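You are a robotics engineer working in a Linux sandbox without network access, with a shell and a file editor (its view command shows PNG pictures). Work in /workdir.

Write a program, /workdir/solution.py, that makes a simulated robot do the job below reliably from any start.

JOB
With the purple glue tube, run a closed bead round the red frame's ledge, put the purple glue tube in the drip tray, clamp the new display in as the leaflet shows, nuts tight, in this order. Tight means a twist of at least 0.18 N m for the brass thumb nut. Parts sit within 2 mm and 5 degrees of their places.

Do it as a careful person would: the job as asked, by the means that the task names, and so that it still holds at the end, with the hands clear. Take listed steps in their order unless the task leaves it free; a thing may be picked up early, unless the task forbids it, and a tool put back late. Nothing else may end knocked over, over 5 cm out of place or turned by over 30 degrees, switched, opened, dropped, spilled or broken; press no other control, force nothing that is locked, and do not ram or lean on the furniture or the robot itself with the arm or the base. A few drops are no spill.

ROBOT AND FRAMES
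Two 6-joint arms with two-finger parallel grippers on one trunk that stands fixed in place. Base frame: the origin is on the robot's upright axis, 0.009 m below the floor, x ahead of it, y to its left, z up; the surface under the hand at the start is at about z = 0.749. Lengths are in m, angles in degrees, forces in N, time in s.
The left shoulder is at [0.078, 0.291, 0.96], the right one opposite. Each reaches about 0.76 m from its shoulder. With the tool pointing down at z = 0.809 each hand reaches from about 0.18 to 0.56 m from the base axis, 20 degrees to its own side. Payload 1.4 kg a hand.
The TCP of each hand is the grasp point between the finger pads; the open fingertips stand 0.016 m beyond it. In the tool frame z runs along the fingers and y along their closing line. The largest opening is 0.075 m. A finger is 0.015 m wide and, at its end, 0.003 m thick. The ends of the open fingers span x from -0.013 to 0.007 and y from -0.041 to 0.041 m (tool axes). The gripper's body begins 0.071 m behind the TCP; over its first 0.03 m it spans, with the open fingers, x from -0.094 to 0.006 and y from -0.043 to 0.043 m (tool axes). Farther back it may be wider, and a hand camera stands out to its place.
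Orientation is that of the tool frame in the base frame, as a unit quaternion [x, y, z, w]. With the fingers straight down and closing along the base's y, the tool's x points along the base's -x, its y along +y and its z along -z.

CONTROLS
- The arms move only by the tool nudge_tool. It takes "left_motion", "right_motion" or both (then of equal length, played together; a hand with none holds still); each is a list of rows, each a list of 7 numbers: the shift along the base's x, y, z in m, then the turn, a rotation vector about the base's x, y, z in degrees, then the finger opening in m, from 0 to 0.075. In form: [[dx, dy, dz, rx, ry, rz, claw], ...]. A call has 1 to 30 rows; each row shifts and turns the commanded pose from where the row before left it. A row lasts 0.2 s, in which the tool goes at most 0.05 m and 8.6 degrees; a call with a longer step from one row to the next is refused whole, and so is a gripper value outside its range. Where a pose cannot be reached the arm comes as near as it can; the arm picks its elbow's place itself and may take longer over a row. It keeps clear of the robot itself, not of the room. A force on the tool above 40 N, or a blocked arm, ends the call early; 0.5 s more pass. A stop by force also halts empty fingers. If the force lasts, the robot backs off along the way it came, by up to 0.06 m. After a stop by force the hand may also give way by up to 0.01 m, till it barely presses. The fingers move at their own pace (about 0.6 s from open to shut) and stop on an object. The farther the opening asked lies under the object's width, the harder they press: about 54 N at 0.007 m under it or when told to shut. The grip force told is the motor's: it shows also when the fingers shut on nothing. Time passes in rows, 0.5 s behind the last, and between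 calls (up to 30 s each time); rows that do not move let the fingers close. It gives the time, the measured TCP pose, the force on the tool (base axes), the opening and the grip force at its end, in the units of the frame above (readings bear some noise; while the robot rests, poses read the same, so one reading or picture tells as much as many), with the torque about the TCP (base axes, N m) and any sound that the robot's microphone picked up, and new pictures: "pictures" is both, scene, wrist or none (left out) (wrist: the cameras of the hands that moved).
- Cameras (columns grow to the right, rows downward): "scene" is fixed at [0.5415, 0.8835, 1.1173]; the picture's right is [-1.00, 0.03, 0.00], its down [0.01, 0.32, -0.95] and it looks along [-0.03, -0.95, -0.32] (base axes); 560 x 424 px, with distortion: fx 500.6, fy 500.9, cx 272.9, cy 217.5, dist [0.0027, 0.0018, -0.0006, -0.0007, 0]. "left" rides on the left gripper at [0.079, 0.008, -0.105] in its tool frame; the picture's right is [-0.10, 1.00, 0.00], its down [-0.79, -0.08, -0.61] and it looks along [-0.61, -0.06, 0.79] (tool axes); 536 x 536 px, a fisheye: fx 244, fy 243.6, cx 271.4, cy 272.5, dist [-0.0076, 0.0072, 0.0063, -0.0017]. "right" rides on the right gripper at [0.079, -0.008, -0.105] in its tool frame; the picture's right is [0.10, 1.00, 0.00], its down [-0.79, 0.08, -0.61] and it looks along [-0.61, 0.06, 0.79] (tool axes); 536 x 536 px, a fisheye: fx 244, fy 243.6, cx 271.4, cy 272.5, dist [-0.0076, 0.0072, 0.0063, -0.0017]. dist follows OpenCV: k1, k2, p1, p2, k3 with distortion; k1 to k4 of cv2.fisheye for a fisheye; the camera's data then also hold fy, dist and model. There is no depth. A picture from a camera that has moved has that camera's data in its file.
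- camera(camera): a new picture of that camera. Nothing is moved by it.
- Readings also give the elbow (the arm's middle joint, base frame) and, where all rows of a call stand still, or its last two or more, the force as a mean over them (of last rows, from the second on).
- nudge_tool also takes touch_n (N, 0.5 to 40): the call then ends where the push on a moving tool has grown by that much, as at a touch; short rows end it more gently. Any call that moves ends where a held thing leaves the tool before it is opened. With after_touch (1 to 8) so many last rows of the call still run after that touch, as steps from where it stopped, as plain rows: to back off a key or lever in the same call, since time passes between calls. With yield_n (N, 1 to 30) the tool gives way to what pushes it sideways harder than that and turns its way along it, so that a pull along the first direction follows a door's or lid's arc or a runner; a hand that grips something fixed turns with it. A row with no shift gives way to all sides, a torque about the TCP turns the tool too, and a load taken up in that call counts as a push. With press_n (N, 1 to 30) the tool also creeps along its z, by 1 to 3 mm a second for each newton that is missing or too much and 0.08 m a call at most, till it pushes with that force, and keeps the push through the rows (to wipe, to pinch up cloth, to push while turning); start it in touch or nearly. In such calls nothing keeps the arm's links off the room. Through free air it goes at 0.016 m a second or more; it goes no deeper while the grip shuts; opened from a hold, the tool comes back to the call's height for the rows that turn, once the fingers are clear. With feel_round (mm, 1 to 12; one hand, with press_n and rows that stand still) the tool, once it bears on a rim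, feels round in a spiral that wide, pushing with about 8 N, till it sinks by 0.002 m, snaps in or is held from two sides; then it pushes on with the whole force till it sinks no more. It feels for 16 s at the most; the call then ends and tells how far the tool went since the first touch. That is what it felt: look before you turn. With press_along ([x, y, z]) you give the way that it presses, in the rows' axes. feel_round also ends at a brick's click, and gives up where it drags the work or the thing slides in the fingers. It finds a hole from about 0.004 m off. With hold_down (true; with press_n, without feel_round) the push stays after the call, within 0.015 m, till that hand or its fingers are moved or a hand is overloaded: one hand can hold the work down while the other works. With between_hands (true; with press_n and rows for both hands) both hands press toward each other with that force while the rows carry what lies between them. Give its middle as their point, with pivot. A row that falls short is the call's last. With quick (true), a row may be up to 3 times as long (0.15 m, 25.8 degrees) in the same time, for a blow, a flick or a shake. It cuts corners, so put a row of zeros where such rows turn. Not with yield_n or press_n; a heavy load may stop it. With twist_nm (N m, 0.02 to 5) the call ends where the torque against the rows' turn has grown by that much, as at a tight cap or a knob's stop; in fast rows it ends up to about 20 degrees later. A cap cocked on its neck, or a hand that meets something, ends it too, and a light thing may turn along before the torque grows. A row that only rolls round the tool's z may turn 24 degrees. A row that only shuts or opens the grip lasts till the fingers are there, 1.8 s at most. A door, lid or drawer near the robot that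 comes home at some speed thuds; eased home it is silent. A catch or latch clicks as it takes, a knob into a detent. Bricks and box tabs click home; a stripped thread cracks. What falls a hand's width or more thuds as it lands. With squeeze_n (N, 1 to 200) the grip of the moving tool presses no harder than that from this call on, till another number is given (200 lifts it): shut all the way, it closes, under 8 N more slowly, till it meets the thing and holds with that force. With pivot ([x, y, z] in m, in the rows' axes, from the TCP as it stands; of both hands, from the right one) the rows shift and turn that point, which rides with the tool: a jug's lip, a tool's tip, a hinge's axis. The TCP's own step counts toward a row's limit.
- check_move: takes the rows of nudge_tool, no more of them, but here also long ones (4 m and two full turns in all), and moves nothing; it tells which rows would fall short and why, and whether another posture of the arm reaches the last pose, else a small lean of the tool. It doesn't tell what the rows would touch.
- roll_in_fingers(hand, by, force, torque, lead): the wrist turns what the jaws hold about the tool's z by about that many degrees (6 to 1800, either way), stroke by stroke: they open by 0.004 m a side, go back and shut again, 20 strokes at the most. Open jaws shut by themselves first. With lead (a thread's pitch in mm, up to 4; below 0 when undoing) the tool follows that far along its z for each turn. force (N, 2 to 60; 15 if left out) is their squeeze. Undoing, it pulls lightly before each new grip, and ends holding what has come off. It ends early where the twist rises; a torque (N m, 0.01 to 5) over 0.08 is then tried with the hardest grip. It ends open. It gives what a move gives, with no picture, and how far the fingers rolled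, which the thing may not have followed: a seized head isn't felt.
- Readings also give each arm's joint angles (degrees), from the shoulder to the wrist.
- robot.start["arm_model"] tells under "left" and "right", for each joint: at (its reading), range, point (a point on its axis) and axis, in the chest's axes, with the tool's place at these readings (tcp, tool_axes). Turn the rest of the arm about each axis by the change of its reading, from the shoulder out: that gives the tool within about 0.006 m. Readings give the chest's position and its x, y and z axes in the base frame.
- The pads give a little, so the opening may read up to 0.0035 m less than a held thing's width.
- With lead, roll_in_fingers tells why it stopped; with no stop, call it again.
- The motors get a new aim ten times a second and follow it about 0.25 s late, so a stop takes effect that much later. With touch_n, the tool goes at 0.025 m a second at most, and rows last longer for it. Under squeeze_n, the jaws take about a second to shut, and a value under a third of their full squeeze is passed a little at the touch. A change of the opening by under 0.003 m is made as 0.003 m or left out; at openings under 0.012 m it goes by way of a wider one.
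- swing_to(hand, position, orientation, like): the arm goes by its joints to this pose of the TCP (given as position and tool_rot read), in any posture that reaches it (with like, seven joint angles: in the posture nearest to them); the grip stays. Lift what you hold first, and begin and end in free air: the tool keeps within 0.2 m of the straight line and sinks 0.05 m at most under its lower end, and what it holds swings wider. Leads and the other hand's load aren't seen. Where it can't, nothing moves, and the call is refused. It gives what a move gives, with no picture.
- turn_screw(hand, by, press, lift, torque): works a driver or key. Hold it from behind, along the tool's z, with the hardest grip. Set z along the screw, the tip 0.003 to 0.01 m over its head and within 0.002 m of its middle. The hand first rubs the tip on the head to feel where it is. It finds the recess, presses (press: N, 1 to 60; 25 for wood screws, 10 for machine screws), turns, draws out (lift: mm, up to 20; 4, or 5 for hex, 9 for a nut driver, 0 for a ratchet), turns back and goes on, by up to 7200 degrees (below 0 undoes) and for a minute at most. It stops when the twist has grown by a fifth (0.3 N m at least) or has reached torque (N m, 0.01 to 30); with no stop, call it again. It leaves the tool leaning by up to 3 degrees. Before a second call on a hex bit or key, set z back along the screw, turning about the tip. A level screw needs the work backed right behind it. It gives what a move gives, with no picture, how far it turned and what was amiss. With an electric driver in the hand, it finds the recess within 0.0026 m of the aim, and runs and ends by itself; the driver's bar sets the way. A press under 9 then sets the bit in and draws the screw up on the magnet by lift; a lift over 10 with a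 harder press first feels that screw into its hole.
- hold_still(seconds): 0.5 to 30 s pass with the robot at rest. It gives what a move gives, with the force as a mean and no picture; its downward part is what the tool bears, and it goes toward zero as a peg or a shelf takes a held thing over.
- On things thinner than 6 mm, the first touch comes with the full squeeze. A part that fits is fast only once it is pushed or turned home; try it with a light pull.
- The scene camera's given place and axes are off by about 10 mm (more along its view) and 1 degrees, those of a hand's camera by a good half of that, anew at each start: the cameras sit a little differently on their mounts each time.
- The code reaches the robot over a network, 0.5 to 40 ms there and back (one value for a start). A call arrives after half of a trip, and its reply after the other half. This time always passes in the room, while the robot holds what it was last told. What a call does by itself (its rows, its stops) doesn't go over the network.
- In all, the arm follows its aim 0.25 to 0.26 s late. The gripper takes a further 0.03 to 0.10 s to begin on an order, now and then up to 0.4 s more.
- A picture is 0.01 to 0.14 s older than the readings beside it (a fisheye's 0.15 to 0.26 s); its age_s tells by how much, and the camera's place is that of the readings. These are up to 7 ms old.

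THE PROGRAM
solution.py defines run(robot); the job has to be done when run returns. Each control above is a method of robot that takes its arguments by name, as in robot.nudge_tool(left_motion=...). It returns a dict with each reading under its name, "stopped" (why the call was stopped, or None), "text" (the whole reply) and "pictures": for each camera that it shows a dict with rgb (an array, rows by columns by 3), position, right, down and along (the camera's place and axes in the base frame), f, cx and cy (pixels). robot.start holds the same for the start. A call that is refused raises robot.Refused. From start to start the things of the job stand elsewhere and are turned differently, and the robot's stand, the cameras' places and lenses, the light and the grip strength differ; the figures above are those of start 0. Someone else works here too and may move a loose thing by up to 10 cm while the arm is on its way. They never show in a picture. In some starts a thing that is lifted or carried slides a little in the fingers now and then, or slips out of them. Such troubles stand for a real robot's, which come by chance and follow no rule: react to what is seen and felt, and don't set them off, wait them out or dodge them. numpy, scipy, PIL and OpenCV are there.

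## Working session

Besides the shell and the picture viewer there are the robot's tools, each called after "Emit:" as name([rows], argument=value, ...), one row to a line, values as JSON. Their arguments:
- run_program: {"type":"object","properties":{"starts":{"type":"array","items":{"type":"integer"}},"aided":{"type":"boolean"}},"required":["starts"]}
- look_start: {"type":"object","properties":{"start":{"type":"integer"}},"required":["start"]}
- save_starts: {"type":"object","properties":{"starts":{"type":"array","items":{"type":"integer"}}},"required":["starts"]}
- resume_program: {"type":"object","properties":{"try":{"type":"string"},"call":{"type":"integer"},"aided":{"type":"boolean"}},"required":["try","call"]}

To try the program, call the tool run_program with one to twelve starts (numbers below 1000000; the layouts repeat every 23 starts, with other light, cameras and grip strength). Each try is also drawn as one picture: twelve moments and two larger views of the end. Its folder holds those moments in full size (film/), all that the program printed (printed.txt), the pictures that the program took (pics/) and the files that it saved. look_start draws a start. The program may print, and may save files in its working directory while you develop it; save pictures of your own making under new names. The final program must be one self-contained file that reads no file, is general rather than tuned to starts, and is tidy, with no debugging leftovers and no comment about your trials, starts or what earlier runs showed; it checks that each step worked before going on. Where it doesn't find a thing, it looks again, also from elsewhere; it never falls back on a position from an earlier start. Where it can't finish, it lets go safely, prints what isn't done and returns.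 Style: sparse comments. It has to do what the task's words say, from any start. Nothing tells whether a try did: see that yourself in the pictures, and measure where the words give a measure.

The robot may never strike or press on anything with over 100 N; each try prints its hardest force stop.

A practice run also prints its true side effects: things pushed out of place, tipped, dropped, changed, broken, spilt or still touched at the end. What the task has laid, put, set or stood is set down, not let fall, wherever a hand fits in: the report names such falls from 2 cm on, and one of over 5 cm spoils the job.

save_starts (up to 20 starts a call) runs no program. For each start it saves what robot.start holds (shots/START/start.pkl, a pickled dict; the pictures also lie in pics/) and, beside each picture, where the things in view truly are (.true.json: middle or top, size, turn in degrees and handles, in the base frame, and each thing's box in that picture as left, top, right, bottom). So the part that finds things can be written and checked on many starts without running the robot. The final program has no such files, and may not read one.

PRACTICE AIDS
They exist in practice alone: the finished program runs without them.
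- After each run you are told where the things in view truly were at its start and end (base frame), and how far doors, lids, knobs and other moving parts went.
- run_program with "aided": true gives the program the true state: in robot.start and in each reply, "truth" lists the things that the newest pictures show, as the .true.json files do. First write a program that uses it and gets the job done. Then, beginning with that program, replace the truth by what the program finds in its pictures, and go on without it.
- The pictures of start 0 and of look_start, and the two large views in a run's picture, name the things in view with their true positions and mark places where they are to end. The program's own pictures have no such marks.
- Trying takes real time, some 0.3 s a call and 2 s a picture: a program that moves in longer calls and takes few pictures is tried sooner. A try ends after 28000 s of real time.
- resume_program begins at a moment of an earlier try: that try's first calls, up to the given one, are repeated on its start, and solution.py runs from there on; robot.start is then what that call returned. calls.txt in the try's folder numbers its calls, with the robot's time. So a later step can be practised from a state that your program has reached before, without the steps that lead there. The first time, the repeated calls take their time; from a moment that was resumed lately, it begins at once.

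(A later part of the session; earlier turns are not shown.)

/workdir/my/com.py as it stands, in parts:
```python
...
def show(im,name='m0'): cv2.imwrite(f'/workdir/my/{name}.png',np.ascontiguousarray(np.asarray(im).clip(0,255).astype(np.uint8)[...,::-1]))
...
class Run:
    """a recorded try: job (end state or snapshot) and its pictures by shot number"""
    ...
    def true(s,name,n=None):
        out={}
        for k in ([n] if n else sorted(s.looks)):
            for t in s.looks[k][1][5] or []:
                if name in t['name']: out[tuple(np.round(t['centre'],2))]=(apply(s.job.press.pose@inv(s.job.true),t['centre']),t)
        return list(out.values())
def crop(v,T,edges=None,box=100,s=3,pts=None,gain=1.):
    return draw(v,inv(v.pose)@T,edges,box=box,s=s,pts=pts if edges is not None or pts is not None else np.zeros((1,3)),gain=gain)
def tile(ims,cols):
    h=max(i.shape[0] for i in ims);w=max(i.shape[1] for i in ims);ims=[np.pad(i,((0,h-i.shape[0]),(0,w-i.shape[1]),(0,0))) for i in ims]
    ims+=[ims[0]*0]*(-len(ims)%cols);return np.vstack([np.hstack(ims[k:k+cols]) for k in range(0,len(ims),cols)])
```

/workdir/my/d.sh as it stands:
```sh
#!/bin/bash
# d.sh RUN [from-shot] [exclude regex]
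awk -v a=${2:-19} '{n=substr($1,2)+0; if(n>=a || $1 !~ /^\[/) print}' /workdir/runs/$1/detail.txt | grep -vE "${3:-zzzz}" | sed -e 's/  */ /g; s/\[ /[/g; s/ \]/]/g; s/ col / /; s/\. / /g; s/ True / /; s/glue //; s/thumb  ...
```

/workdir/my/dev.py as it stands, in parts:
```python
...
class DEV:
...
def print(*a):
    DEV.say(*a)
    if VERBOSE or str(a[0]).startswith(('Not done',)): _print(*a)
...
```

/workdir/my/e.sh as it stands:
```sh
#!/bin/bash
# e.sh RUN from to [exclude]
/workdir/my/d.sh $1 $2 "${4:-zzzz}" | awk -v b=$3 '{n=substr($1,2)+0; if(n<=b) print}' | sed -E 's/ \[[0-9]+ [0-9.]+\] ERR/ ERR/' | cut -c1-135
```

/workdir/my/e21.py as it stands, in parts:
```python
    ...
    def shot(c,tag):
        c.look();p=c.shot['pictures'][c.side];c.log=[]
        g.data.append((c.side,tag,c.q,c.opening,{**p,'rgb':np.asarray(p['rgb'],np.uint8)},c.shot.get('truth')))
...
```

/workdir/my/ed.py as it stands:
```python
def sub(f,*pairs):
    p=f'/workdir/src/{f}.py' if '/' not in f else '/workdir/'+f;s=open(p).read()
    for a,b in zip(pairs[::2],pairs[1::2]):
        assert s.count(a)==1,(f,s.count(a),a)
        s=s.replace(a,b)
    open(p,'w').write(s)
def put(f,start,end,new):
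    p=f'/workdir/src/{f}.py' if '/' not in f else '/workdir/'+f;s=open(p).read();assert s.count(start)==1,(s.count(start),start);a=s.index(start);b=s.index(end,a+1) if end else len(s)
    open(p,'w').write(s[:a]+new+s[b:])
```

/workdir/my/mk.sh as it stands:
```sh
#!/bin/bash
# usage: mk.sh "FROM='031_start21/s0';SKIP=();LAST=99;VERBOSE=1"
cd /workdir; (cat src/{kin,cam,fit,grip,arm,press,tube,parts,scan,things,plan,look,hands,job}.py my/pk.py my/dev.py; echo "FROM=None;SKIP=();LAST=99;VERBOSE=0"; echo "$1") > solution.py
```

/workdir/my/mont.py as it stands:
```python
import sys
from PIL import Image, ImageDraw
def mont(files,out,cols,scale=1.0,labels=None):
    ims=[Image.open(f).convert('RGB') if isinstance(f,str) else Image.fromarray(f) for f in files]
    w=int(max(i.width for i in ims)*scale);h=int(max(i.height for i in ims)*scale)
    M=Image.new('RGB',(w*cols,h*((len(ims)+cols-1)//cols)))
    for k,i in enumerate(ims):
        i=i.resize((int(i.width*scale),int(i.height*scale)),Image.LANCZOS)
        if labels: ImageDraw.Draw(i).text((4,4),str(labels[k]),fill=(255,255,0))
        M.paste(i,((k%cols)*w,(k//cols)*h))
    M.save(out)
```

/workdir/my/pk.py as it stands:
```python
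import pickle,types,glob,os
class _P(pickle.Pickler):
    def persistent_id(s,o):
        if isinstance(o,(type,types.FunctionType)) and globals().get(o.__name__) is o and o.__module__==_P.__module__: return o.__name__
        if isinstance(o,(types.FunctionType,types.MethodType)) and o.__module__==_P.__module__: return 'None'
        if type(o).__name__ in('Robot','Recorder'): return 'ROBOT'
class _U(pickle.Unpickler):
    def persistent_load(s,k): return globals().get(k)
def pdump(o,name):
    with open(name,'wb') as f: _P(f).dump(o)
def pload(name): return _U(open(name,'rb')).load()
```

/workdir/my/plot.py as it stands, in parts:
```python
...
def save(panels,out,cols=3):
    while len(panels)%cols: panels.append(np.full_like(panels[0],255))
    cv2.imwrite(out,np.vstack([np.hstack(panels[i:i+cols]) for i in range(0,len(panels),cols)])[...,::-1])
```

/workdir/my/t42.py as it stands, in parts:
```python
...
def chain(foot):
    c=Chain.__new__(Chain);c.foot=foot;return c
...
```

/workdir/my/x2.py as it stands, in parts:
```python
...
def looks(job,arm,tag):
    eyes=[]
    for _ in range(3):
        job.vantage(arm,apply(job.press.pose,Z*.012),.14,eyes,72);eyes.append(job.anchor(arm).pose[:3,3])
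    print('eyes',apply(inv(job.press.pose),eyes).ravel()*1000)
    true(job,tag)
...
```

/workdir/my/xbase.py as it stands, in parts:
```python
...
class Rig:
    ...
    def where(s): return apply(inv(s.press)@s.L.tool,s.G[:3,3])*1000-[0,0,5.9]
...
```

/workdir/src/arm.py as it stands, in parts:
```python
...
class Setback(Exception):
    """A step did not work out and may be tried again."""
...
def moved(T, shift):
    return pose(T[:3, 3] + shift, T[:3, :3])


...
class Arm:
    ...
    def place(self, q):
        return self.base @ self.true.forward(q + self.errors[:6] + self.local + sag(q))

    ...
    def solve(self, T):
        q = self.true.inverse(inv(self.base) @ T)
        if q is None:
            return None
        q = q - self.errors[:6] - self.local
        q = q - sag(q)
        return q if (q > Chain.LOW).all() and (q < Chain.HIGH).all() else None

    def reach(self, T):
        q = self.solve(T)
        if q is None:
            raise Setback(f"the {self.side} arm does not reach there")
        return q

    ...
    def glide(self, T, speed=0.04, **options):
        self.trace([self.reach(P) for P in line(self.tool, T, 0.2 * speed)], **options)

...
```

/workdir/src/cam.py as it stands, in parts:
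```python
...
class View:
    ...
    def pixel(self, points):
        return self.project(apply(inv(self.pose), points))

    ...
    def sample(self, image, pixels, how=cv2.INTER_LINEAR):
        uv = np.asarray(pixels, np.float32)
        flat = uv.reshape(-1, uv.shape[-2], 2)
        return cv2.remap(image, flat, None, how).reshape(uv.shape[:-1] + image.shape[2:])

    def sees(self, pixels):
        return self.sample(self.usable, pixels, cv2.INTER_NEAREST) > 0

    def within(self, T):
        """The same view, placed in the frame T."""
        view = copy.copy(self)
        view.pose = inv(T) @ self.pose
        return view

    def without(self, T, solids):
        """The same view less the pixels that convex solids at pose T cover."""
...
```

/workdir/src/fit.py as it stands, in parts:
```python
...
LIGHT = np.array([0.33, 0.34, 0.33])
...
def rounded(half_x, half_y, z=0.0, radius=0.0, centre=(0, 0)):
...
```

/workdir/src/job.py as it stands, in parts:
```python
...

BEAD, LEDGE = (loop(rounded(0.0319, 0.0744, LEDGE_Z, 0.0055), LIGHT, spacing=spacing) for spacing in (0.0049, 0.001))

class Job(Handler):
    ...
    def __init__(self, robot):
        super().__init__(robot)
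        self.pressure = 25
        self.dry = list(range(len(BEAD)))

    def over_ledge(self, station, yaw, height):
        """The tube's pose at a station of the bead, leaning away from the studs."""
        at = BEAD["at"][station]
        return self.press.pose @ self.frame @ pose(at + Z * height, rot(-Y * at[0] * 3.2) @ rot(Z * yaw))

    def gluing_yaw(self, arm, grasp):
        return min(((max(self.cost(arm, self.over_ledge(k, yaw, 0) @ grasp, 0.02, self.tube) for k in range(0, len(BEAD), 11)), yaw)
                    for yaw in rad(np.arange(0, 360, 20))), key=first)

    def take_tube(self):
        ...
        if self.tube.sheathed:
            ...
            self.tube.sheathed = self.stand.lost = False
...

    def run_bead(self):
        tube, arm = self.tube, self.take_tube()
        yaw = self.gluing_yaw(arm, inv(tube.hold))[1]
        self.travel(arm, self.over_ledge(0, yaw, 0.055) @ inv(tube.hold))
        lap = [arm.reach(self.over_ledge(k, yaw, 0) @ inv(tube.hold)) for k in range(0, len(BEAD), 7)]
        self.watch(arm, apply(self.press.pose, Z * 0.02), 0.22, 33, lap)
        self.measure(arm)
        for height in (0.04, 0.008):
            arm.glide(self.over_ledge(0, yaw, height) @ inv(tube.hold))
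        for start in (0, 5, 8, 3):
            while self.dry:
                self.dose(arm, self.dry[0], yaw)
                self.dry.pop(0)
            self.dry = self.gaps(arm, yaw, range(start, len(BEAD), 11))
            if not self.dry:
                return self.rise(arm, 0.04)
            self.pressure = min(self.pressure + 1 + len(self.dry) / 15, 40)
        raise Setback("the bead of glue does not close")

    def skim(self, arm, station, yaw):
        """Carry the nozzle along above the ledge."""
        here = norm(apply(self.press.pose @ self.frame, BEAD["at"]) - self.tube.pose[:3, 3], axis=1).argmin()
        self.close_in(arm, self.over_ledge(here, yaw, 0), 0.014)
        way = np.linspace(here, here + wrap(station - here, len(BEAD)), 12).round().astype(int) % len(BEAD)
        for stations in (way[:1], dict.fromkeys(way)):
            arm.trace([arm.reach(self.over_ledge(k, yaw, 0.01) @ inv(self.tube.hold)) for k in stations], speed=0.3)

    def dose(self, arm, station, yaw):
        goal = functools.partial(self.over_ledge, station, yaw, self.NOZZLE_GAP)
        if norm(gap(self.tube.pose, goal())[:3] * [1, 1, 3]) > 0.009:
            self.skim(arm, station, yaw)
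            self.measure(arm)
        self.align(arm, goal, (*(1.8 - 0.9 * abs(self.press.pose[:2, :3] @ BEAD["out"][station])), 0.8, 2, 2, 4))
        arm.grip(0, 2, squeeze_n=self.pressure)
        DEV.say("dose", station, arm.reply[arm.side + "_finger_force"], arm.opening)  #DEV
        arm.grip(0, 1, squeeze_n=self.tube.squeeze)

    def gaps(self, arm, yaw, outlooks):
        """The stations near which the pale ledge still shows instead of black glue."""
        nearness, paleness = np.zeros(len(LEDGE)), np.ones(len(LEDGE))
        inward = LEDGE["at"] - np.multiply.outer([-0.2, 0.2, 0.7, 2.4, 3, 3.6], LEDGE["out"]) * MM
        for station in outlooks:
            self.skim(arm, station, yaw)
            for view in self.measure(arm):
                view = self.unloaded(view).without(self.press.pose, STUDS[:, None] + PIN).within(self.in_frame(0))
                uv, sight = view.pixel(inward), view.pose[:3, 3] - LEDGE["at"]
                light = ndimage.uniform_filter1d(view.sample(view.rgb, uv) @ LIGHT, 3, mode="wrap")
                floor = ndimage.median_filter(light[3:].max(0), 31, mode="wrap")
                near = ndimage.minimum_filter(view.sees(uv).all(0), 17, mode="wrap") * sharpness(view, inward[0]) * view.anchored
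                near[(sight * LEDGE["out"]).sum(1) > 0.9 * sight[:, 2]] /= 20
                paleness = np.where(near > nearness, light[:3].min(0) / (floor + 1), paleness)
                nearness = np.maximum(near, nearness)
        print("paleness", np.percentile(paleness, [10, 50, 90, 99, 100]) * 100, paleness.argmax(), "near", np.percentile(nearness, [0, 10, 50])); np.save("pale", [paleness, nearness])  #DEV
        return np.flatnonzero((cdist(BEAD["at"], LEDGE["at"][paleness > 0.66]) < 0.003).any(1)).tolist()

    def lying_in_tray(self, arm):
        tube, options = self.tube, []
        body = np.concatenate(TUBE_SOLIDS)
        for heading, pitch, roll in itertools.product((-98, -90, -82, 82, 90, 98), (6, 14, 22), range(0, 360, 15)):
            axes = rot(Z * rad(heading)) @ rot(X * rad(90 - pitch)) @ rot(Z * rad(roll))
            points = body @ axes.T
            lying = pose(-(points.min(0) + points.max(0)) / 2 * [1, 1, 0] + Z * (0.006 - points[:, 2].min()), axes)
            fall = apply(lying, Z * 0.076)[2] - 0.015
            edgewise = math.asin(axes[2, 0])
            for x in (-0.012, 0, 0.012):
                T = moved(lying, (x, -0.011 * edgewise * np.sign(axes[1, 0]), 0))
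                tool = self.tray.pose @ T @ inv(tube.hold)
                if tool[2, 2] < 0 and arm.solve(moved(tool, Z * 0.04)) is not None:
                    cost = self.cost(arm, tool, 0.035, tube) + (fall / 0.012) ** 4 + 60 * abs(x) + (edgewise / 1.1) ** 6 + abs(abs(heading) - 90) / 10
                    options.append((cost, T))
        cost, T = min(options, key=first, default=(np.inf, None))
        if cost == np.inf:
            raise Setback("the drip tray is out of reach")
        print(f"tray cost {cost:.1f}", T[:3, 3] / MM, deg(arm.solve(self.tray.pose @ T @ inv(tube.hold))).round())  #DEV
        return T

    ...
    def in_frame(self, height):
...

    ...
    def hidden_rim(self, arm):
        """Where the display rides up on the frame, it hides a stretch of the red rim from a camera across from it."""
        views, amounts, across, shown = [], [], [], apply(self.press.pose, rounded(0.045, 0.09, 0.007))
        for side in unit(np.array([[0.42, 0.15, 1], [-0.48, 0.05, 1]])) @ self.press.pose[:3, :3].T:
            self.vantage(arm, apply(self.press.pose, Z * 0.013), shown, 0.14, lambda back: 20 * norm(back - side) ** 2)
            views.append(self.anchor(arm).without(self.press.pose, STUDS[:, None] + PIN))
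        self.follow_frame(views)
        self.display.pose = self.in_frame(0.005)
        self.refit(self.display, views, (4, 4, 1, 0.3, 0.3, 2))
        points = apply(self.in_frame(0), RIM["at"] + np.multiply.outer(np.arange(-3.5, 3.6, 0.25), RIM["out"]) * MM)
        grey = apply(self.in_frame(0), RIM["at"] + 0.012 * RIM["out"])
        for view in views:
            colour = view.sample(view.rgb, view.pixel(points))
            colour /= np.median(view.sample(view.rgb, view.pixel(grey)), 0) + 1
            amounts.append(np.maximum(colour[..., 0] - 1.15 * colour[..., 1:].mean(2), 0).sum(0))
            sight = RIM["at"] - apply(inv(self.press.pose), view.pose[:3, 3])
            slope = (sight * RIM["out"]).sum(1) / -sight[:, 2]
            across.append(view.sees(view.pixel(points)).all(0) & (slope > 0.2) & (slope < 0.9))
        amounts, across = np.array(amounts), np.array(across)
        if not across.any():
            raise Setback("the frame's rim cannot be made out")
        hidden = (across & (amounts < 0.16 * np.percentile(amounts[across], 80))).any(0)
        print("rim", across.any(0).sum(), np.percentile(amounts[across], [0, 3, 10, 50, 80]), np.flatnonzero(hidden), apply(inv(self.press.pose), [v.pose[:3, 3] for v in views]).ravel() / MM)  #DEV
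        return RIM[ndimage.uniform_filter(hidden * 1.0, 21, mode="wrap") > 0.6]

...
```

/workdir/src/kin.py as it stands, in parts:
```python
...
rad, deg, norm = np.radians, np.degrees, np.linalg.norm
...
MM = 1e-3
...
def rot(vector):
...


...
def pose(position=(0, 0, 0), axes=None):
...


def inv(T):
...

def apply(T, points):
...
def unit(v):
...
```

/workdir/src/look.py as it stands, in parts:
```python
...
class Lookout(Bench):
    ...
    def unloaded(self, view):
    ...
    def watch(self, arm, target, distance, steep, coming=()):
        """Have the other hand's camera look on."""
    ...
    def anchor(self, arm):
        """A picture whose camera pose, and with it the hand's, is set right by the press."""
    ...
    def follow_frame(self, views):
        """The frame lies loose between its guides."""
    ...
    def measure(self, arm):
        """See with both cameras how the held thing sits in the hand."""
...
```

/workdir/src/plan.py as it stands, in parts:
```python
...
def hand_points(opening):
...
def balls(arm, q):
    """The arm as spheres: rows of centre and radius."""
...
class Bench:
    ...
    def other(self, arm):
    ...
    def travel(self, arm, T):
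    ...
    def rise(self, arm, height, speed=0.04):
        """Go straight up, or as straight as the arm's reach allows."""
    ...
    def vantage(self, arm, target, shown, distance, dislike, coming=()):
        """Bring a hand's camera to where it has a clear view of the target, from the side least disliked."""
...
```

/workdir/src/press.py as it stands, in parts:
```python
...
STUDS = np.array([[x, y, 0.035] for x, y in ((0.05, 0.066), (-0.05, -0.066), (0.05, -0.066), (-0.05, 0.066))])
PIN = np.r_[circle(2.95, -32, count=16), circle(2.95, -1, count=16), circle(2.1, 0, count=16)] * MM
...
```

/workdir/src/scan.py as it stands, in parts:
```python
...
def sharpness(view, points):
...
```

View /workdir/my/m0.png

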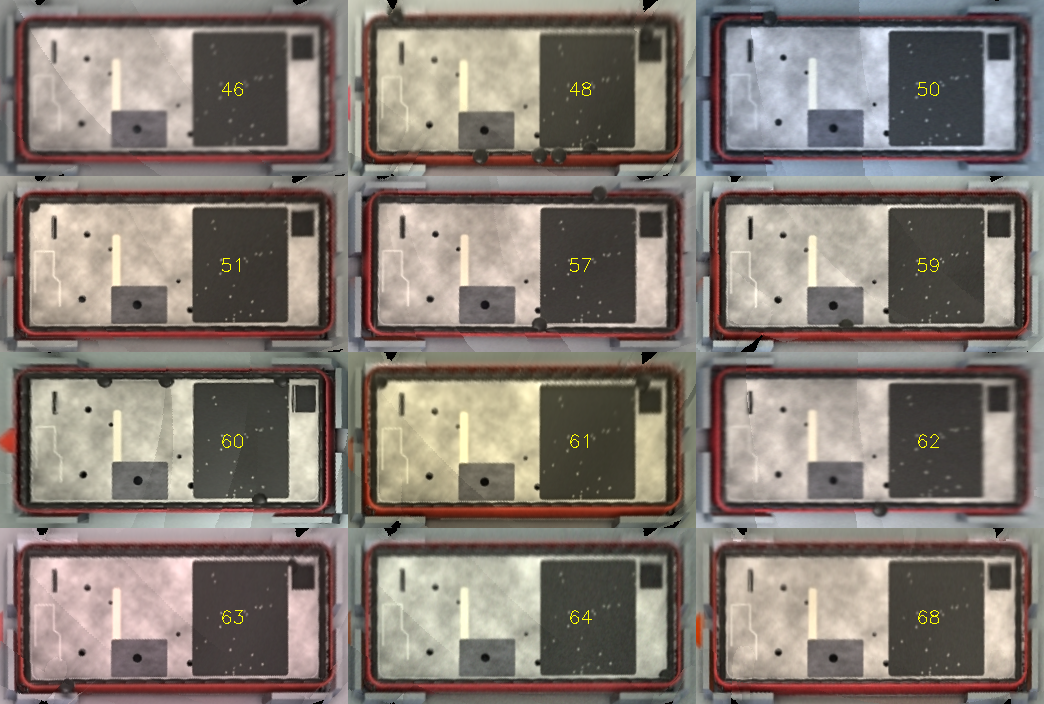

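```bash
cd /workdir && python - <<'E'
import sys; sys.path.insert(0,'my')
from ed import *
put('job','    def run_bead(self):','    def skim(','''    def run_bead(self):
        arm = self.take_tube()
        if self.dry:
            self.glue(arm)
        self.stand_aside(arm)
        self.dry = self.gaps(self.overview(self.other(arm)), min(0.58 + 0.08 * self.laps, 0.85))
        if len(self.dry) > len(BEAD) / 3:
            self.pressure = min(self.pressure + 4, 33)
        if self.dry:
            raise Setback("the bead of glue is not closed")

    def glue(self, arm):
        tube = self.tube
        yaw = self.gluing_yaw(arm, inv(tube.hold))[1]

        def tool(station, height=0.0):
            return self.over_ledge(station, yaw, height) @ inv(tube.hold)

        self.travel(arm, tool(self.dry[0], 0.055))
        descent = [0.04, 0.008]
        while self.dry:
            stretch = [station for station in self.dry if station < self.dry[0] + 15]
            self.watch(arm, apply(self.in_frame(0.014), BEAD["at"][stretch].mean(0)), 0.2, 35, [arm.reach(tool(k)) for k in stretch])
            self.measure(arm)
            while descent:
                arm.glide(tool(self.dry[0], descent.pop(0)))
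            for station in stretch:
                self.dose(arm, station, yaw)
                self.dry.pop(0)
            if self.dry and self.dry[0] > stretch[-1] + 3:
                self.rise(arm, 0.04)
                return self.glue(arm)
        self.laps += 1
        self.rise(arm, 0.05)

    def stand_aside(self, arm):
        """Swing the tube away from the press, so that the other hand can look at the bead."""
        foot, above = arm.chain.foot, apply(self.press.pose, Z * 0.13)
        start = moved(arm.tool, Z * (above[2] - 0.05 - self.tube.pose[2, 3]))
        inward = unit((foot - start[:3, 3]) * [1, 1, 0])

        def dislike(T):
            cost = self.cost(arm, T, 0.02, self.tube)
            return cost if cost == np.inf else cost + 200 * abs(norm(balls(arm, arm.solve(T))[4:, :3] - above, axis=1).min() - 0.19)

        self.travel(arm, min((pose(foot, rot(Z * rad(swing) * np.sign(foot[1]))) @ pose(-foot) @ moved(start, pull * inward)
                              for swing in range(0, 41, 8) for pull in (0, 0.05, 0.1, 0.15)), key=dislike))

''')
put('job','    def gaps(self, arm, yaw, outlooks):','    def lying_in_tray','''    def overview(self, arm):
        """Two close pictures of the whole frame, from either side."""
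        views, shown = [], apply(self.press.pose, rounded(0.045, 0.09, 0.007))
        for side in unit(np.array([[0.42, 0.15, 1], [-0.48, 0.05, 1]])) @ self.press.pose[:3, :3].T:
            self.vantage(arm, apply(self.press.pose, Z * 0.013), shown, 0.14, lambda back: 20 * norm(back - side) ** 2)
            views.append(self.unloaded(self.anchor(arm)).without(self.press.pose, STUDS[:, None] + PIN))
        if not all(view.anchored for view in views):
            raise Setback("the press cannot be made out")
        self.follow_frame(views)
        return views

    def gaps(self, views, palest):
        """The stations near which the pale ledge still shows instead of black glue."""
        nearness, paleness = np.zeros(len(LEDGE)), np.ones(len(LEDGE))
        inward = LEDGE["at"] - np.multiply.outer([-0.1, 0.3, 0.7, 2.5, 3.1, 3.7], LEDGE["out"]) * MM
        for view in views:
            view = view.within(self.in_frame(0))
            uv, sight = view.pixel(inward), view.pose[:3, 3] - LEDGE["at"]
            light = ndimage.uniform_filter1d(view.sample(view.rgb, uv) @ LIGHT, 3, mode="wrap")
            floor = ndimage.median_filter(light[3:].max(0), 31, mode="wrap")
            near = ndimage.minimum_filter(view.sees(uv).all(0), 7, mode="wrap") * sharpness(view, inward[0])
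            near[(sight * LEDGE["out"]).sum(1) > 0.7 * sight[:, 2]] /= 4
            paleness = np.where(near > nearness, light[:3].min(0) / (floor + 1), paleness)
            nearness = np.maximum(near, nearness)
        print("paleness", np.percentile(paleness, [10, 50, 90, 99, 100]) * 100, paleness.argmax(), "near", np.percentile(nearness, [0, 10, 50])); np.save("pale", [paleness, nearness])  #DEV
        return np.flatnonzero((cdist(BEAD["at"], LEDGE["at"][paleness > palest]) < 0.003).any(1)).tolist()

''')
sub('job','''        views, amounts, across, shown = [], [], [], apply(self.press.pose, rounded(0.045, 0.09, 0.007))
        for side in unit(np.array([[0.42, 0.15, 1], [-0.48, 0.05, 1]])) @ self.press.pose[:3, :3].T:
            self.vantage(arm, apply(self.press.pose, Z * 0.013), shown, 0.14, lambda back: 20 * norm(back - side) ** 2)
            views.append(self.anchor(arm).without(self.press.pose, STUDS[:, None] + PIN))
        self.follow_frame(views)
        self.display.pose''','''        views, amounts, across = self.overview(arm), [], []
        self.display.pose''',"        self.pressure = 25\n","        self.pressure, self.laps = 25, 0\n","rounded(0.0319, 0.0744,","rounded(0.03205, 0.0744,")
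E
my/e.sh 044_start46 222 262 "anchor|dose|frame [0-9]|glue|patch|align" | cut -c1-118 | tail -32
```

```text
[227] paleness [23.2 33.7 41.5 49 50.7] 274 near [21.2 25 32.7]
[227] tray cost 4.6 [-63.5 -5.6 12.7] [7 75 -33 -4 -41 -69.]
[228] refit drip tray 93 0.85 d [0.6 1.1 -0.5 -0.2 1.3 -0.6] at [172.5 147 -11.8 -1.4 -0.6 91.8] ERR [0.7 0.3 0.2]
[230] choose display left cost 1.7 q [15 51 -9 51 -8 -66.]
[231] refit display 163 0.96 d [0.1 0.4 1.6 -1.3 -0.7 -0.8] at [-55.2 263.1 -0.1 0.3 0.6 -4.1] ERR [2.6 -0.3 0.4]
[232] refit display 169 0.99 d [-1.3 -0.4 -0.7 -0.1 -0.1 -0.] at [-56.5 262.6 -0.8 0.2 0.5 -4.1] ERR [1.3 -0.8 -0.3]
[233] refit display 169 0.99 d [0.8 -0 0.5 0 -0.2 0.] at [-55.7 262.7 -0.3 0.2 0.3 -4.1] ERR [2.1 -0.7 0.2]
[233] gripped display 0.0670 32.2
[233] bring cost 1.0 [-18 54 -17 49 -10 -104.]
[233] route left spare -1
[235] measure2 display 189 0.73 d [0.3 -0.1 1 -0.3 0.8 -0.] at [-0.2 0.5 27.4 -0.3 0.4 -0.1] ERR [0.9 -0.4 -0.1]
[237] measure4 display 158 0.62 d [0 0.3 -0.2 -0.1 -0.4 -0.] at [2.1 1.9 17.8 -0.2 -0.6 0.2] ERR [0.4 -0.3 0.3]
[239] measure6 display 193 0.74 d [-0.1 -0 -0.1 0 -1 0.] at [-1.5 -0.9 9.3 -0.2 -0.5 0.3] ERR [0.4 0.3 -0.2]
[241] measure8 display 181 0.71 d [-0.1 -0.1 -0.1 0.2 -0.2 0.1] at [-0.7 1.1 9.6 0.7 -1.1 0.1] ERR [0.4 0.2 0.1]
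[243] measure8 display 206 0.80 d [-0 -0 -0.1 0.1 -0.3 0.1] at [-1.6 1 9.6 0.6 -1.1 0.3] ERR [0.5 0.2 0.1]
[245] measure8 display 189 0.74 d [0 -0 -0.1 0.1 -0.2 0.1] at [-0.8 0.4 9.7 0.7 -1.5 0.3] ERR [0.2 -0.5 0.2]
[247] measure2 display 205 0.80 d [-0.2 0.2 -0.6 0.3 -0.6 -0.2] at [-1 0.5 9.2 0.5 -1.3 -0.] ERR [0 -0.4 -1.3]
[249] refit display 270 0.80 d [-0 -0.2 -0 0.2 0.2 0.1] at [-0.1 0.3 5 0.1 0.3 0.1] ERR [1 -0.6 -0.5]
[249] rim 125 [0 0 0 2.1 3.1] [10 11 12 22 23 24 25 26 27 28 29 30 31 32 33 34 35 36 37 38 39 40 41 42 43 44 45 46 47 
[252] refit display 287 0.85 d [0.4 -0.5 -0.8 0.3 0.3 -0.] at [1 -0.2 4.3 0.3 0.4 0.] ERR [0 -0.3 -0.2]
[252] rim 125 [0 0.1 1.2 2.2 3.4] [29 30 31 32 33 34 35 37] [17.5 32.1 174.5 -80.2 4.5 163.6]
[252] == step 3 the display into the frame 1174.3 cpu 97
[252] choose pad left cost 1.2 q [-7 66 -36 59 16 91.]
[253] refit pad 144 0.95 d [0.1 1.2 1.3 -1.1 -0.4 -1.] at [48.9 256.4 0.3 -0.4 -0.5 176.1] ERR [1.6 -1 -0.7]
[254] refit pad 133 1.00 d [-0.6 -0.6 0.4 -0.2 0.1 -0.2] at [48.4 255.8 0.7 -0.3 -0.2 175.8] ERR [1 -1.6 -0.3]
[255] refit pad 133 1.00 d [0.5 0.4 0.6 -0.3 0.2 0.] at [48.9 256.2 1.3 -0 0.3 175.9] ERR [1.5 -1.1 0.3]
[255] gripped pad 0.0533 19.5
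[255] bring cost 0.8 [-17 54 -17 49 -16 -102.]
[257] measure2 pad 225 0.89 d [-0.1 -0.6 0.8 -0.1 0.4 -0.1] at [-3.4 -1.3 25.2 -0.1 0.7 -0.3] ERR [0.6 -0.9 0.2]
[259] measure4 pad 225 0.88 d [-0 0.2 -0.2 0.1 -0.2 0.] at [1.5 -0.1 15.7 -0.4 -0.4 0.1] ERR [0.5 -0.1 0.7]
[261] measure6 pad 226 0.90 d [0 0 0.1 0.1 0 0.] at [0.2 0.1 8.1 -0.1 0 -0.3] ERR [0.3 -0.9 0.1]
```

```bash
cd /workdir && cat > my/tr.py <<'E'
# tr.py RUN from to name... : truth of things (press frame, mm) whenever it changes
import sys,re; sys.path.insert(0,'my')
from com import *
r=Run(sys.argv[1]);last={}
for n in sorted(r.looks):
    for name in sys.argv[4:]:
        for k,(p,t) in enumerate(r.true(name,n)):
            p=apply(inv(r.job.press.pose),p)*1000;L=last.setdefault(name,[])
            if all(norm(p-q)>1.6 for q in L):
                L.append(p)
                if int(sys.argv[2])<=n<=int(sys.argv[3]): print(f'[{n}]{name}',*p.round().astype(int),end='; ')
print()
E
python my/tr.py 044_start46 266 348 "red frame" rubber clear nut; my/e.sh 044_start46 312 348 "anchor|stroke|align" | cut -c1-118 | head -30
```

```text
[269]clear 2 -1 76; [271]clear 2 -1 63; [273]clear 0 1 54; [275]clear 0 0 56; [279]clear 1 0 48; [281]clear 0 0 38; [283]clear 1 0 33; [290]nut 54 67 65; [292]nut 48 65 50; [294]nut 49 67 42; [296]nut 49 67 44; [300]nut 49 67 36; [306]red frame -3 0 6; [306]rubber -10 1 14; [306]clear 1 0 35; [306]nut 49 67 31; [310]nut -51 -61 56; [312]nut -47 -66 50; [314]nut -48 -64 47; [316]nut -51 -65 46; [318]nut -50 -66 40; [320]nut -50 -66 38; [329]nut -47 -67 66; [331]nut -49 -67 55; [333]nut -50 -67 47; [335]nut -51 -67 51; [337]nut -48 -62 45; [339]nut -50 -65 43; [343]nut -89 149 1; 
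[312] WEAK right 403 0.48 [1.3 -2.7 -2.5]
[313] measure4 nut 122 0.48 d [0 0.1 -0.1 0.4 -0 0.] at [-49.1 -68 42.3 0.2 -0.4 14.4] ERR [-1.8 -1.7 -0.7]
[314] WEAK right 384 0.47 [-0.1 -0.2 0.1]
[315] measure6 nut 122 0.50 d [0.6 0.7 -1.2 0.3 0.1 0.] at [-47.9 -65.4 37.8 0.9 -0.4 14.3] ERR [-0.4 -1.2 -2.2]
[316] WEAK right 368 0.46 [0 0.5 -0.1]
[317] measure8 nut 115 0.47 d [-0.6 -0.6 1.2 0.2 -0 -0.] at [-50.3 -66.2 37.8 0.8 0.1 12.5] ERR [0.2 -1.7 -1.2]
[318] WEAK right 334 0.44 [0.3 -0.2 -0.4]
[319] WEAK left 236 0.54 [-0.2 -0.3 0.7]
[319] measure8 nut 150 0.55 d [-0.5 -0.3 0.8 0.5 0.5 -0.] at [-50.7 -67.8 32.3 0.9 1.5 16.] ERR [-0.1 -2.3 -0.7]
[319] thread [-0.8 -1.7 -5.2]
[320] WEAK left 304 0.50 [-0.3 -0 -1.9]
[321] WEAK right 447 0.44 [-9.5 -14.2 17.]
[321] refit nut 87 0.41 False d [1.1 0.6 -3.1 0.5 0.8 -0.] at [-48.9 -65.3 25.9 0.5 0.8 15.] ERR [1.6 0.3 -5.1]
[321] Setback: the nut is not where it was.
[325] spot nut 253 0.65 d [0 0 0 -6.3 -3.8 -0.2] at [-48.7 -67.6 30.2 -6.1 -4.1 5.1] ERR [1.2 -1.2 -0.8]
[325] choose nut left cost 0.3 q [-31 53 -24 59 -1 -92.]
[326] refit nut 65 0.67 d [-0.7 1.3 0.1 -8.5 -2.8 0.] at [-49.5 -66.4 30.3 -8.4 -3.2 5.3] ERR [0.4 0.2 -0.8]
[327] refit nut 46 0.66 d [-1.6 -0.2 0.9 0.4 -0.4 0.1] at [-51.2 -66.8 31.2 0.4 -0.4 5.6] ERR [-0.8 -1.2 0.2]
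[327] refit nut 111 0.67 d [1.5 -0.3 -1.5 -7.7 -2.9 0.] at [-49.7 -67 29.7 -7.6 -3.2 5.6] ERR [0.3 -0.4 -1.3]
[328] refit nut 49 0.70 d [-0.5 -0.1 0.1 0.1 -0.1 0.] at [-50.2 -67.1 29.8 0.1 -0.1 5.8] ERR [0.2 -1.5 -1.2]
[328] gripped nut 0.0250 29.4
[328] bring cost 0.1 [-31 52 -25 60 -0 -87.]
[329] WEAK right 477 0.47 [-0.5 1.1 -0.2]
[330] measure2 nut 119 0.42 False d [0.9 0.6 0.7 0.2 -0.2 0.] at [-46.4 -67.8 53.9 0.9 -1.4 -0.1] ERR [0.6 -0.6 -5.1]
[331] WEAK right 420 0.43 [-3.6 -6.5 7.9]
[332] measure4 nut 117 0.46 d [0 0 0.1 0.4 -0.4 0.] at [-49 -67 43.4 -0.1 -0.3 0.3] ERR [0.3 -0.5 -4.6]
[333] WEAK right 382 0.48 [1.3 1.1 -2.5]
[334] measure6 nut 140 0.56 d [0.1 0.2 -0 0.5 -0.4 -0.] at [-49.1 -65.8 35.2 0.6 0.4 2.1] ERR [1.2 0.8 -4.8]
[335] WEAK right 379 0.47 [2.3 5.6 -5.7]
[336] measure2 nut 173 0.62 d [-1.7 -1.8 4.7 0.7 -0.5 -0.] at [-51.4 -68.1 43.9 0.9 -0.4 0.1] ERR [-0.2 -1.5 -0.1]
```

```bash
cd /workdir && my/e.sh 044_start46 300 306 "anchor|align" | cut -c1-110 | tr '\n' ';' | sed 's/\[30.\] stroke 0//g'; cat > my/v.py <<'E'
# v.py RUN box scale shot... : crops round the press (or AT=x,y,z in the press frame)
import sys,re; sys.path.insert(0,'my')
from com import *
r=Run(sys.argv[1]);at=np.array(eval(os.environ.get('AT','0,0,20')))*MM
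show(tile([crop(r.view(int(n)),r.job.press.pose@pose(at),None,int(sys.argv[2]),float(sys.argv[3]),gain=1.3) for n in sys.argv[4:]],int(os.environ.get('COLS',3))))
E
python my/v.py 044_start46 400 1.25 303 305 306
```

```text
[301] measure8 nut 154 0.74 d [-0 0.1 0 0.2 -0.1 -0.] at [50 65.8 29.9 0.4 1.8 -105.1] ERR [0.8 -0.9 0.9];[301] thread [0 -0.2 -7.6];[303] refit nut 116 0.66 d [0.9 -0.6 0.5 -1.4 -4.1 0.] at [50.9 65.5 29.5 3.2 -3.9 -104.9] ERR [1.1 -0.9 0.5];[303] check nut [0.2 1 0.5 0 0 0.];[303] == step 6 nut 1 onto its stud 1516.6 cpu 133;[303] strokes left 21 30.0;[304] gauge nut 72 0.75 d [-0.6 0.5 0.3 0 0 110.1] at [50.3 66 29.8 -0 0 5.1] ERR [1 -0.5 0.8];[305] gauge nut 105 0.91 d [0.3 0.1 0.1 0 0 -0.] at [50.2 66.1 29.9 0 0 5.1] ERR [0.9 -0.4 0.9]; 7 11; 9 9; 12 15; 9 13; 14 12; 9 14; 7 10; 8 11; 10 12; 6 13; 11 13;[306] WEAK left 252 0.54 [-0.2 -1.3 1.1];[306] gauge nut 95 0.83 d [0.3 -0.2 1.5 0 -0 -0.] at [50.3 65.8 26.9 0 -0 5.1] ERR [1 -0.7 2.9];[306] == step 7 nut 1 down to the plate 1699.1 cpu 135;[306] choose nut left cost 0.4 q [-52 60 -28 56 -4 -97.];
```

View /workdir/my/m0.png

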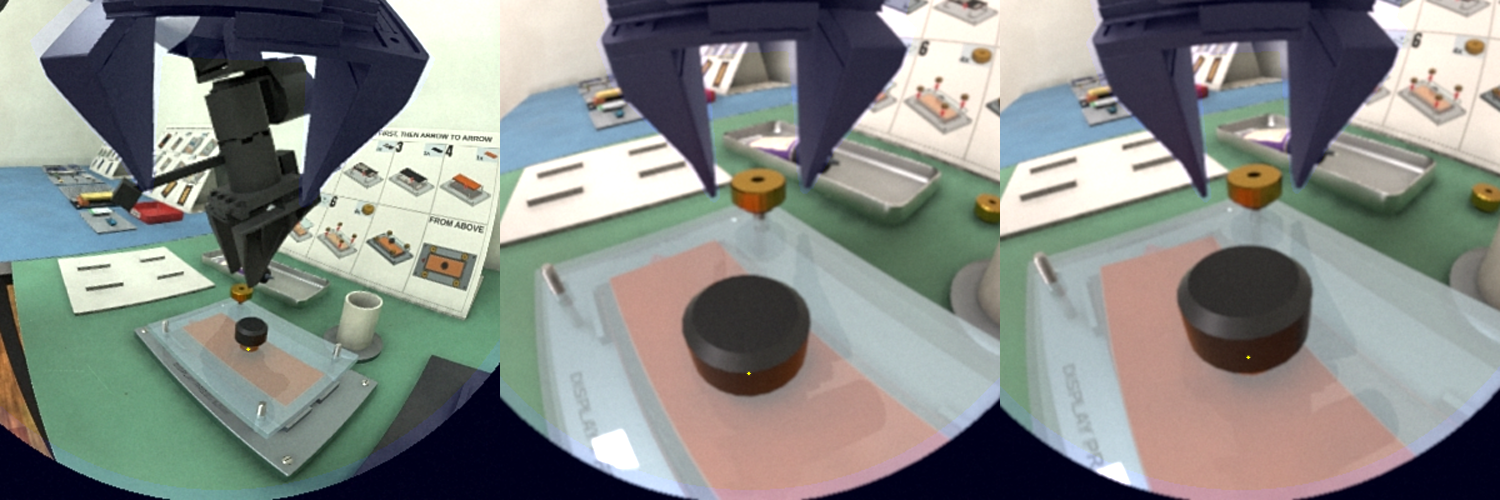

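```bash
cd /workdir && cat > my/lg.py <<'E'
# lg.py RUN from to: calls between two shots: lowest fingertip (press frame), force
import sys,re; sys.path.insert(0,'my')
from com import *
r=Run(sys.argv[1]);n0,n1=map(int,sys.argv[2:4]);a,l0=r.looks[n0];v=r.view(n0);fix=v.tool@inv(a.place(v.q));on=False;out=[]
for l in a.log:
    if isinstance(l[0],str): on=n0<=l[4]<n1;continue
    if on:
        T=inv(r.job.press.pose)@fix@a.place(l[3]);P=apply(T,hand_points(round(l[2][a.side+'_opening'],3)))
        out.append('%s%d z%.0f F%s'%('o' if l[1]>.01 else 'c',len(l[0]),P[:,2].min()*1000,','.join('%.0f'%f for f in l[2][a.side+'_contact_force'])))
print(' | '.join(out[-int(sys.argv[4]):]))
E
python my/lg.py 044_start46 305 306 44; ls runs/044_start46/film; grep -n "camera" runs/044_start46/calls.txt | sed -n '305p;306p' | cut -c1-100
```

```text
o4 z36 F2,-1,1 | o4 z34 F-4,2,0 | c4 z34 F-5,2,1 | c6 z34 F4,-3,2 | c19 z33 F-7,0,0 | o2 z35 F2,0,-1 | o21 z34 F-6,4,0 | o4 z35 F-0,1,1 | o4 z33 F-3,2,0 | c4 z33 F1,-1,-1 | c5 z33 F4,-3,1 | c19 z32 F-7,0,0 | o2 z33 F-3,0,0 | o21 z32 F-7,4,0 | c4 z32 F-1,0,0 | c5 z32 F4,-3,2 | c19 z31 F-7,1,0 | o2 z32 F-5,-0,0 | o21 z33 F-7,4,0 | c4 z34 F2,1,1 | c5 z34 F2,-2,2 | c19 z33 F-7,1,-1 | o2 z33 F0,1,0 | o21 z31 F-6,4,0 | c4 z33 F1,-1,3 | c5 z33 F3,-3,3 | c19 z32 F-6,0,0 | o2 z32 F-2,0,-0 | o21 z32 F-6,3,0 | c4 z32 F-2,1,-0 | c5 z32 F4,-2,2 | c19 z31 F-3,0,0 | o2 z31 F-1,1,0 | o21 z30 F-7,4,-1 | c4 z29 F-2,-1,0 | c5 z30 F4,-3,1 | c19 z29 F-6,0,0 | o2 z29 F-1,0,0 | o21 z31 F-6,4,0 | c4 z31 F1,0,-0 | c5 z31 F4,-2,1 | c19 z31 F-6,0,0 | o2 z31 F2,-1,0 | o21 z30 F-7,4,0
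00_0s.png
01_52s.png
02_116s.png
03_205s.png
04_315s.png
05_482s.png
06_696s.png
07_856s.png
08_1055s.png
09_1372s.png
10_1689s.png
11_2013s.png
1355:1355 1534.0 s camera
1426:1426 1696.9 s camera
```

```bash
cd /workdir && grep -E " 1516\.[0-9] s" runs/044_start46/calls.txt; my/mk.sh "FROM='044_start46/s6'
def EXP(job):
    send=Arm.send;last={}
    def s(self,path,**o):
        send(self,path,**o)
        if len(path)>5:
            t={x['name'][:3]:x for x in self.robot.camera(camera='scene')['truth'] if x['name'][:3] in('red','rub','cle','bra','new') and 'centre' in x and norm(x['centre']-job.true[:3,3])<.1}
            DEV.say('T',len(path),*[(k,*(apply(inv(job.true),x['centre'])*1000).round().astype(int).tolist(),x['yaw']) for k,x in t.items()])
    Arm.send=s
    job.run_down(0)
"; my/e.sh 044_start50 316 336 "anchor|stroke|align|measure" | cut -c1-150 | head -24;  grep -m1 "out of reach," runs/044_start62/detail.txt; my/e.sh 044_start62 288 292 "anchor|Setback|>>" | head -12
```

```text
1343 1516.6 s hold_still
1344 1516.6 s camera
[316] refit nut 123 0.66 d [0.1 0.4 0.5 2.8 -1.7 0.] at [-49.9 -65.6 29.5 -1.7 -4.4 164.9] ERR [-0.6 0.6 -0.5]
[316] check nut [-0 -0.4 0.5 0 0 -0.]
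[316] == step 8 nut 2 onto its stud 1656.5 cpu 144
[317] gauge nut 48 0.69 d [0 -0.2 1 -0 0 -162.4] at [-49.8 -65.8 30.5 -0 0 2.6] ERR [-0.4 0.8 0.5]
[318] gauge nut 74 0.76 d [0.3 0.3 0.1 -0 0 0.] at [-49.7 -65.7 30.6 -0 0 2.6] ERR [-0.3 0.9 0.6]
[319] gauge nut 77 0.79 d [0.2 0.2 -0 -0 0 -0.] at [-49.8 -65.8 25.7 -0 0 2.6] ERR [-0.3 0.8 0.7]
[319] == step 9 nut 2 down to the plate 1834.1 cpu 146
[319] choose nut left cost 0.3 q [-47 27 37 22 1 -2.]
[320] refit nut 89 0.94 d [-0.7 -2.6 0.1 1.8 1.6 -0.] at [-146.6 22.6 -11.1 1.8 1.6 2.6] ERR [-0.4 -1.5 0.9]
[321] refit nut 0 0.00 False d [0 0 0 0 0 0.] at [-146.6 22.6 -11.1 0 0 2.6] ERR [20.1 61.3 0.9]
[321] Setback: the nut is not where it was.
[321] choose nut right cost 0.6 q [1 41 14 21 -0 2.]
[322] refit nut 83 0.86 d [-10.3 0.7 1.5 3.6 2 0.] at [80.5 -372.7 -9.5 3.6 2 3.] ERR [-12.6 1.2 2.5]
[323] refit nut 75 0.79 d [8.2 -3.6 1.2 0.1 -0.8 0.4] at [88.9 -376 -8.3 0.1 -0.8 3.5] ERR [-4.6 -1.6 3.7]
[323] refit nut 152 0.79 d [-5.1 -0 3.9 0.7 0 0.] at [83.8 -376.2 -4.4 0.7 0 3.5] ERR [-9.5 -1.9 7.6]
[324] refit nut 61 0.64 d [-0.7 0.8 -0.1 -0.1 0.2 -0.] at [83 -375.4 -4.6 -0.1 0.2 3.4] ERR [-10.3 -1 7.4]
[324] choose nut right cost 0.6 q [1 38 17 21 -0 2.]
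[325] refit nut 82 0.85 d [3.2 0.2 0.3 1.2 1.3 0.] at [86.2 -375.1 -4.2 1.2 1.3 3.4] ERR [-8.9 -2 7.8]
[326] refit nut 64 0.67 d [0.7 -0.4 -0.7 -0.2 -0.5 0.1] at [86.9 -375.5 -4.9 -0.2 -0.5 3.5] ERR [-8.4 -2.2 7.1]
[326] refit nut 147 0.76 d [-0.6 0.4 0.5 0.9 0.2 0.] at [86.3 -375.1 -4.4 0.9 0.2 3.5] ERR [-8.9 -2 7.5]
[327] refit nut 61 0.64 d [-1.5 0.1 -0.1 -0.1 -0.1 -0.] at [84.8 -375.2 -4.6 -0 -0.1 3.5] ERR [-10.5 -1.9 7.4]
[327] choose nut right cost 0.6 q [1 39 16 21 -0 2.]
[328] refit nut 86 0.89 d [4 -0.4 0.3 1 1.2 -0.] at [88.8 -375.3 -4.3 1 1.2 3.5] ERR [-9.4 -1.4 7.7]
[329] refit nut 65 0.68 d [1 -0.2 -0.9 -0.2 -0.5 -0.1] at [89.8 -375.5 -5.2 -0.2 -0.5 3.4] ERR [-8.6 -1.5 6.8]
[292]    >> left hand out of reach, approached as far as the arm can: row 3 (row 3: the arm would meet the robot's body; short by 0.008 m and 0.0 degrees)
[289] refit plate 424 0.75 d [0.4 0.8 0.3 0 0.3 -0.1] at [0.3 0.9 15.8 0.4 0 179.9] ERR [0.5 -0.1 -0.]
[289] check plate [-0.3 -0.9 0.3 0 -0.3 -0.1]
[289] == step 5 the plate over the studs 1309.8 cpu 114
[289] choose nut left cost 3.4 q [-68 40 20 17 14 113.]
[290] refit nut 58 0.83 d [0.8 0.3 1 -5.4 -2.8 -1.7] at [-73.5 -81.7 -8.9 -8.4 -22.2 5.5] ERR [1 0.2 -1.5]
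[291] refit nut 62 0.64 d [-0.5 -1.3 0.2 -0.2 0 0.1] at [-73.9 -83.1 -8.7 -8.6 -22.2 5.6] ERR [0.7 -1.2 -1.3]
[291] refit nut 96 0.57 d [0.1 -0 -0.8 -1.8 0.1 -0.8] at [-73.8 -83.1 -9.5 -10.5 -22.1 5.2] ERR [0.7 -0.9 -2.1]
[292] refit nut 61 0.63 d [-0.3 -0.6 -0 0.1 -0 0.] at [-74.1 -83.7 -9.5 -10.4 -22.1 5.2] ERR [0.5 -1.5 -2.1]
[292] gripped nut 0.0260 30.9
[292] bring cost 0.1 [-25 47 -13 55 -1 -78.]
[292] choose nut left cost 0.1 q False
[292] bring cost 0.1 [-25 47 -13 55 -1 -78.]
```

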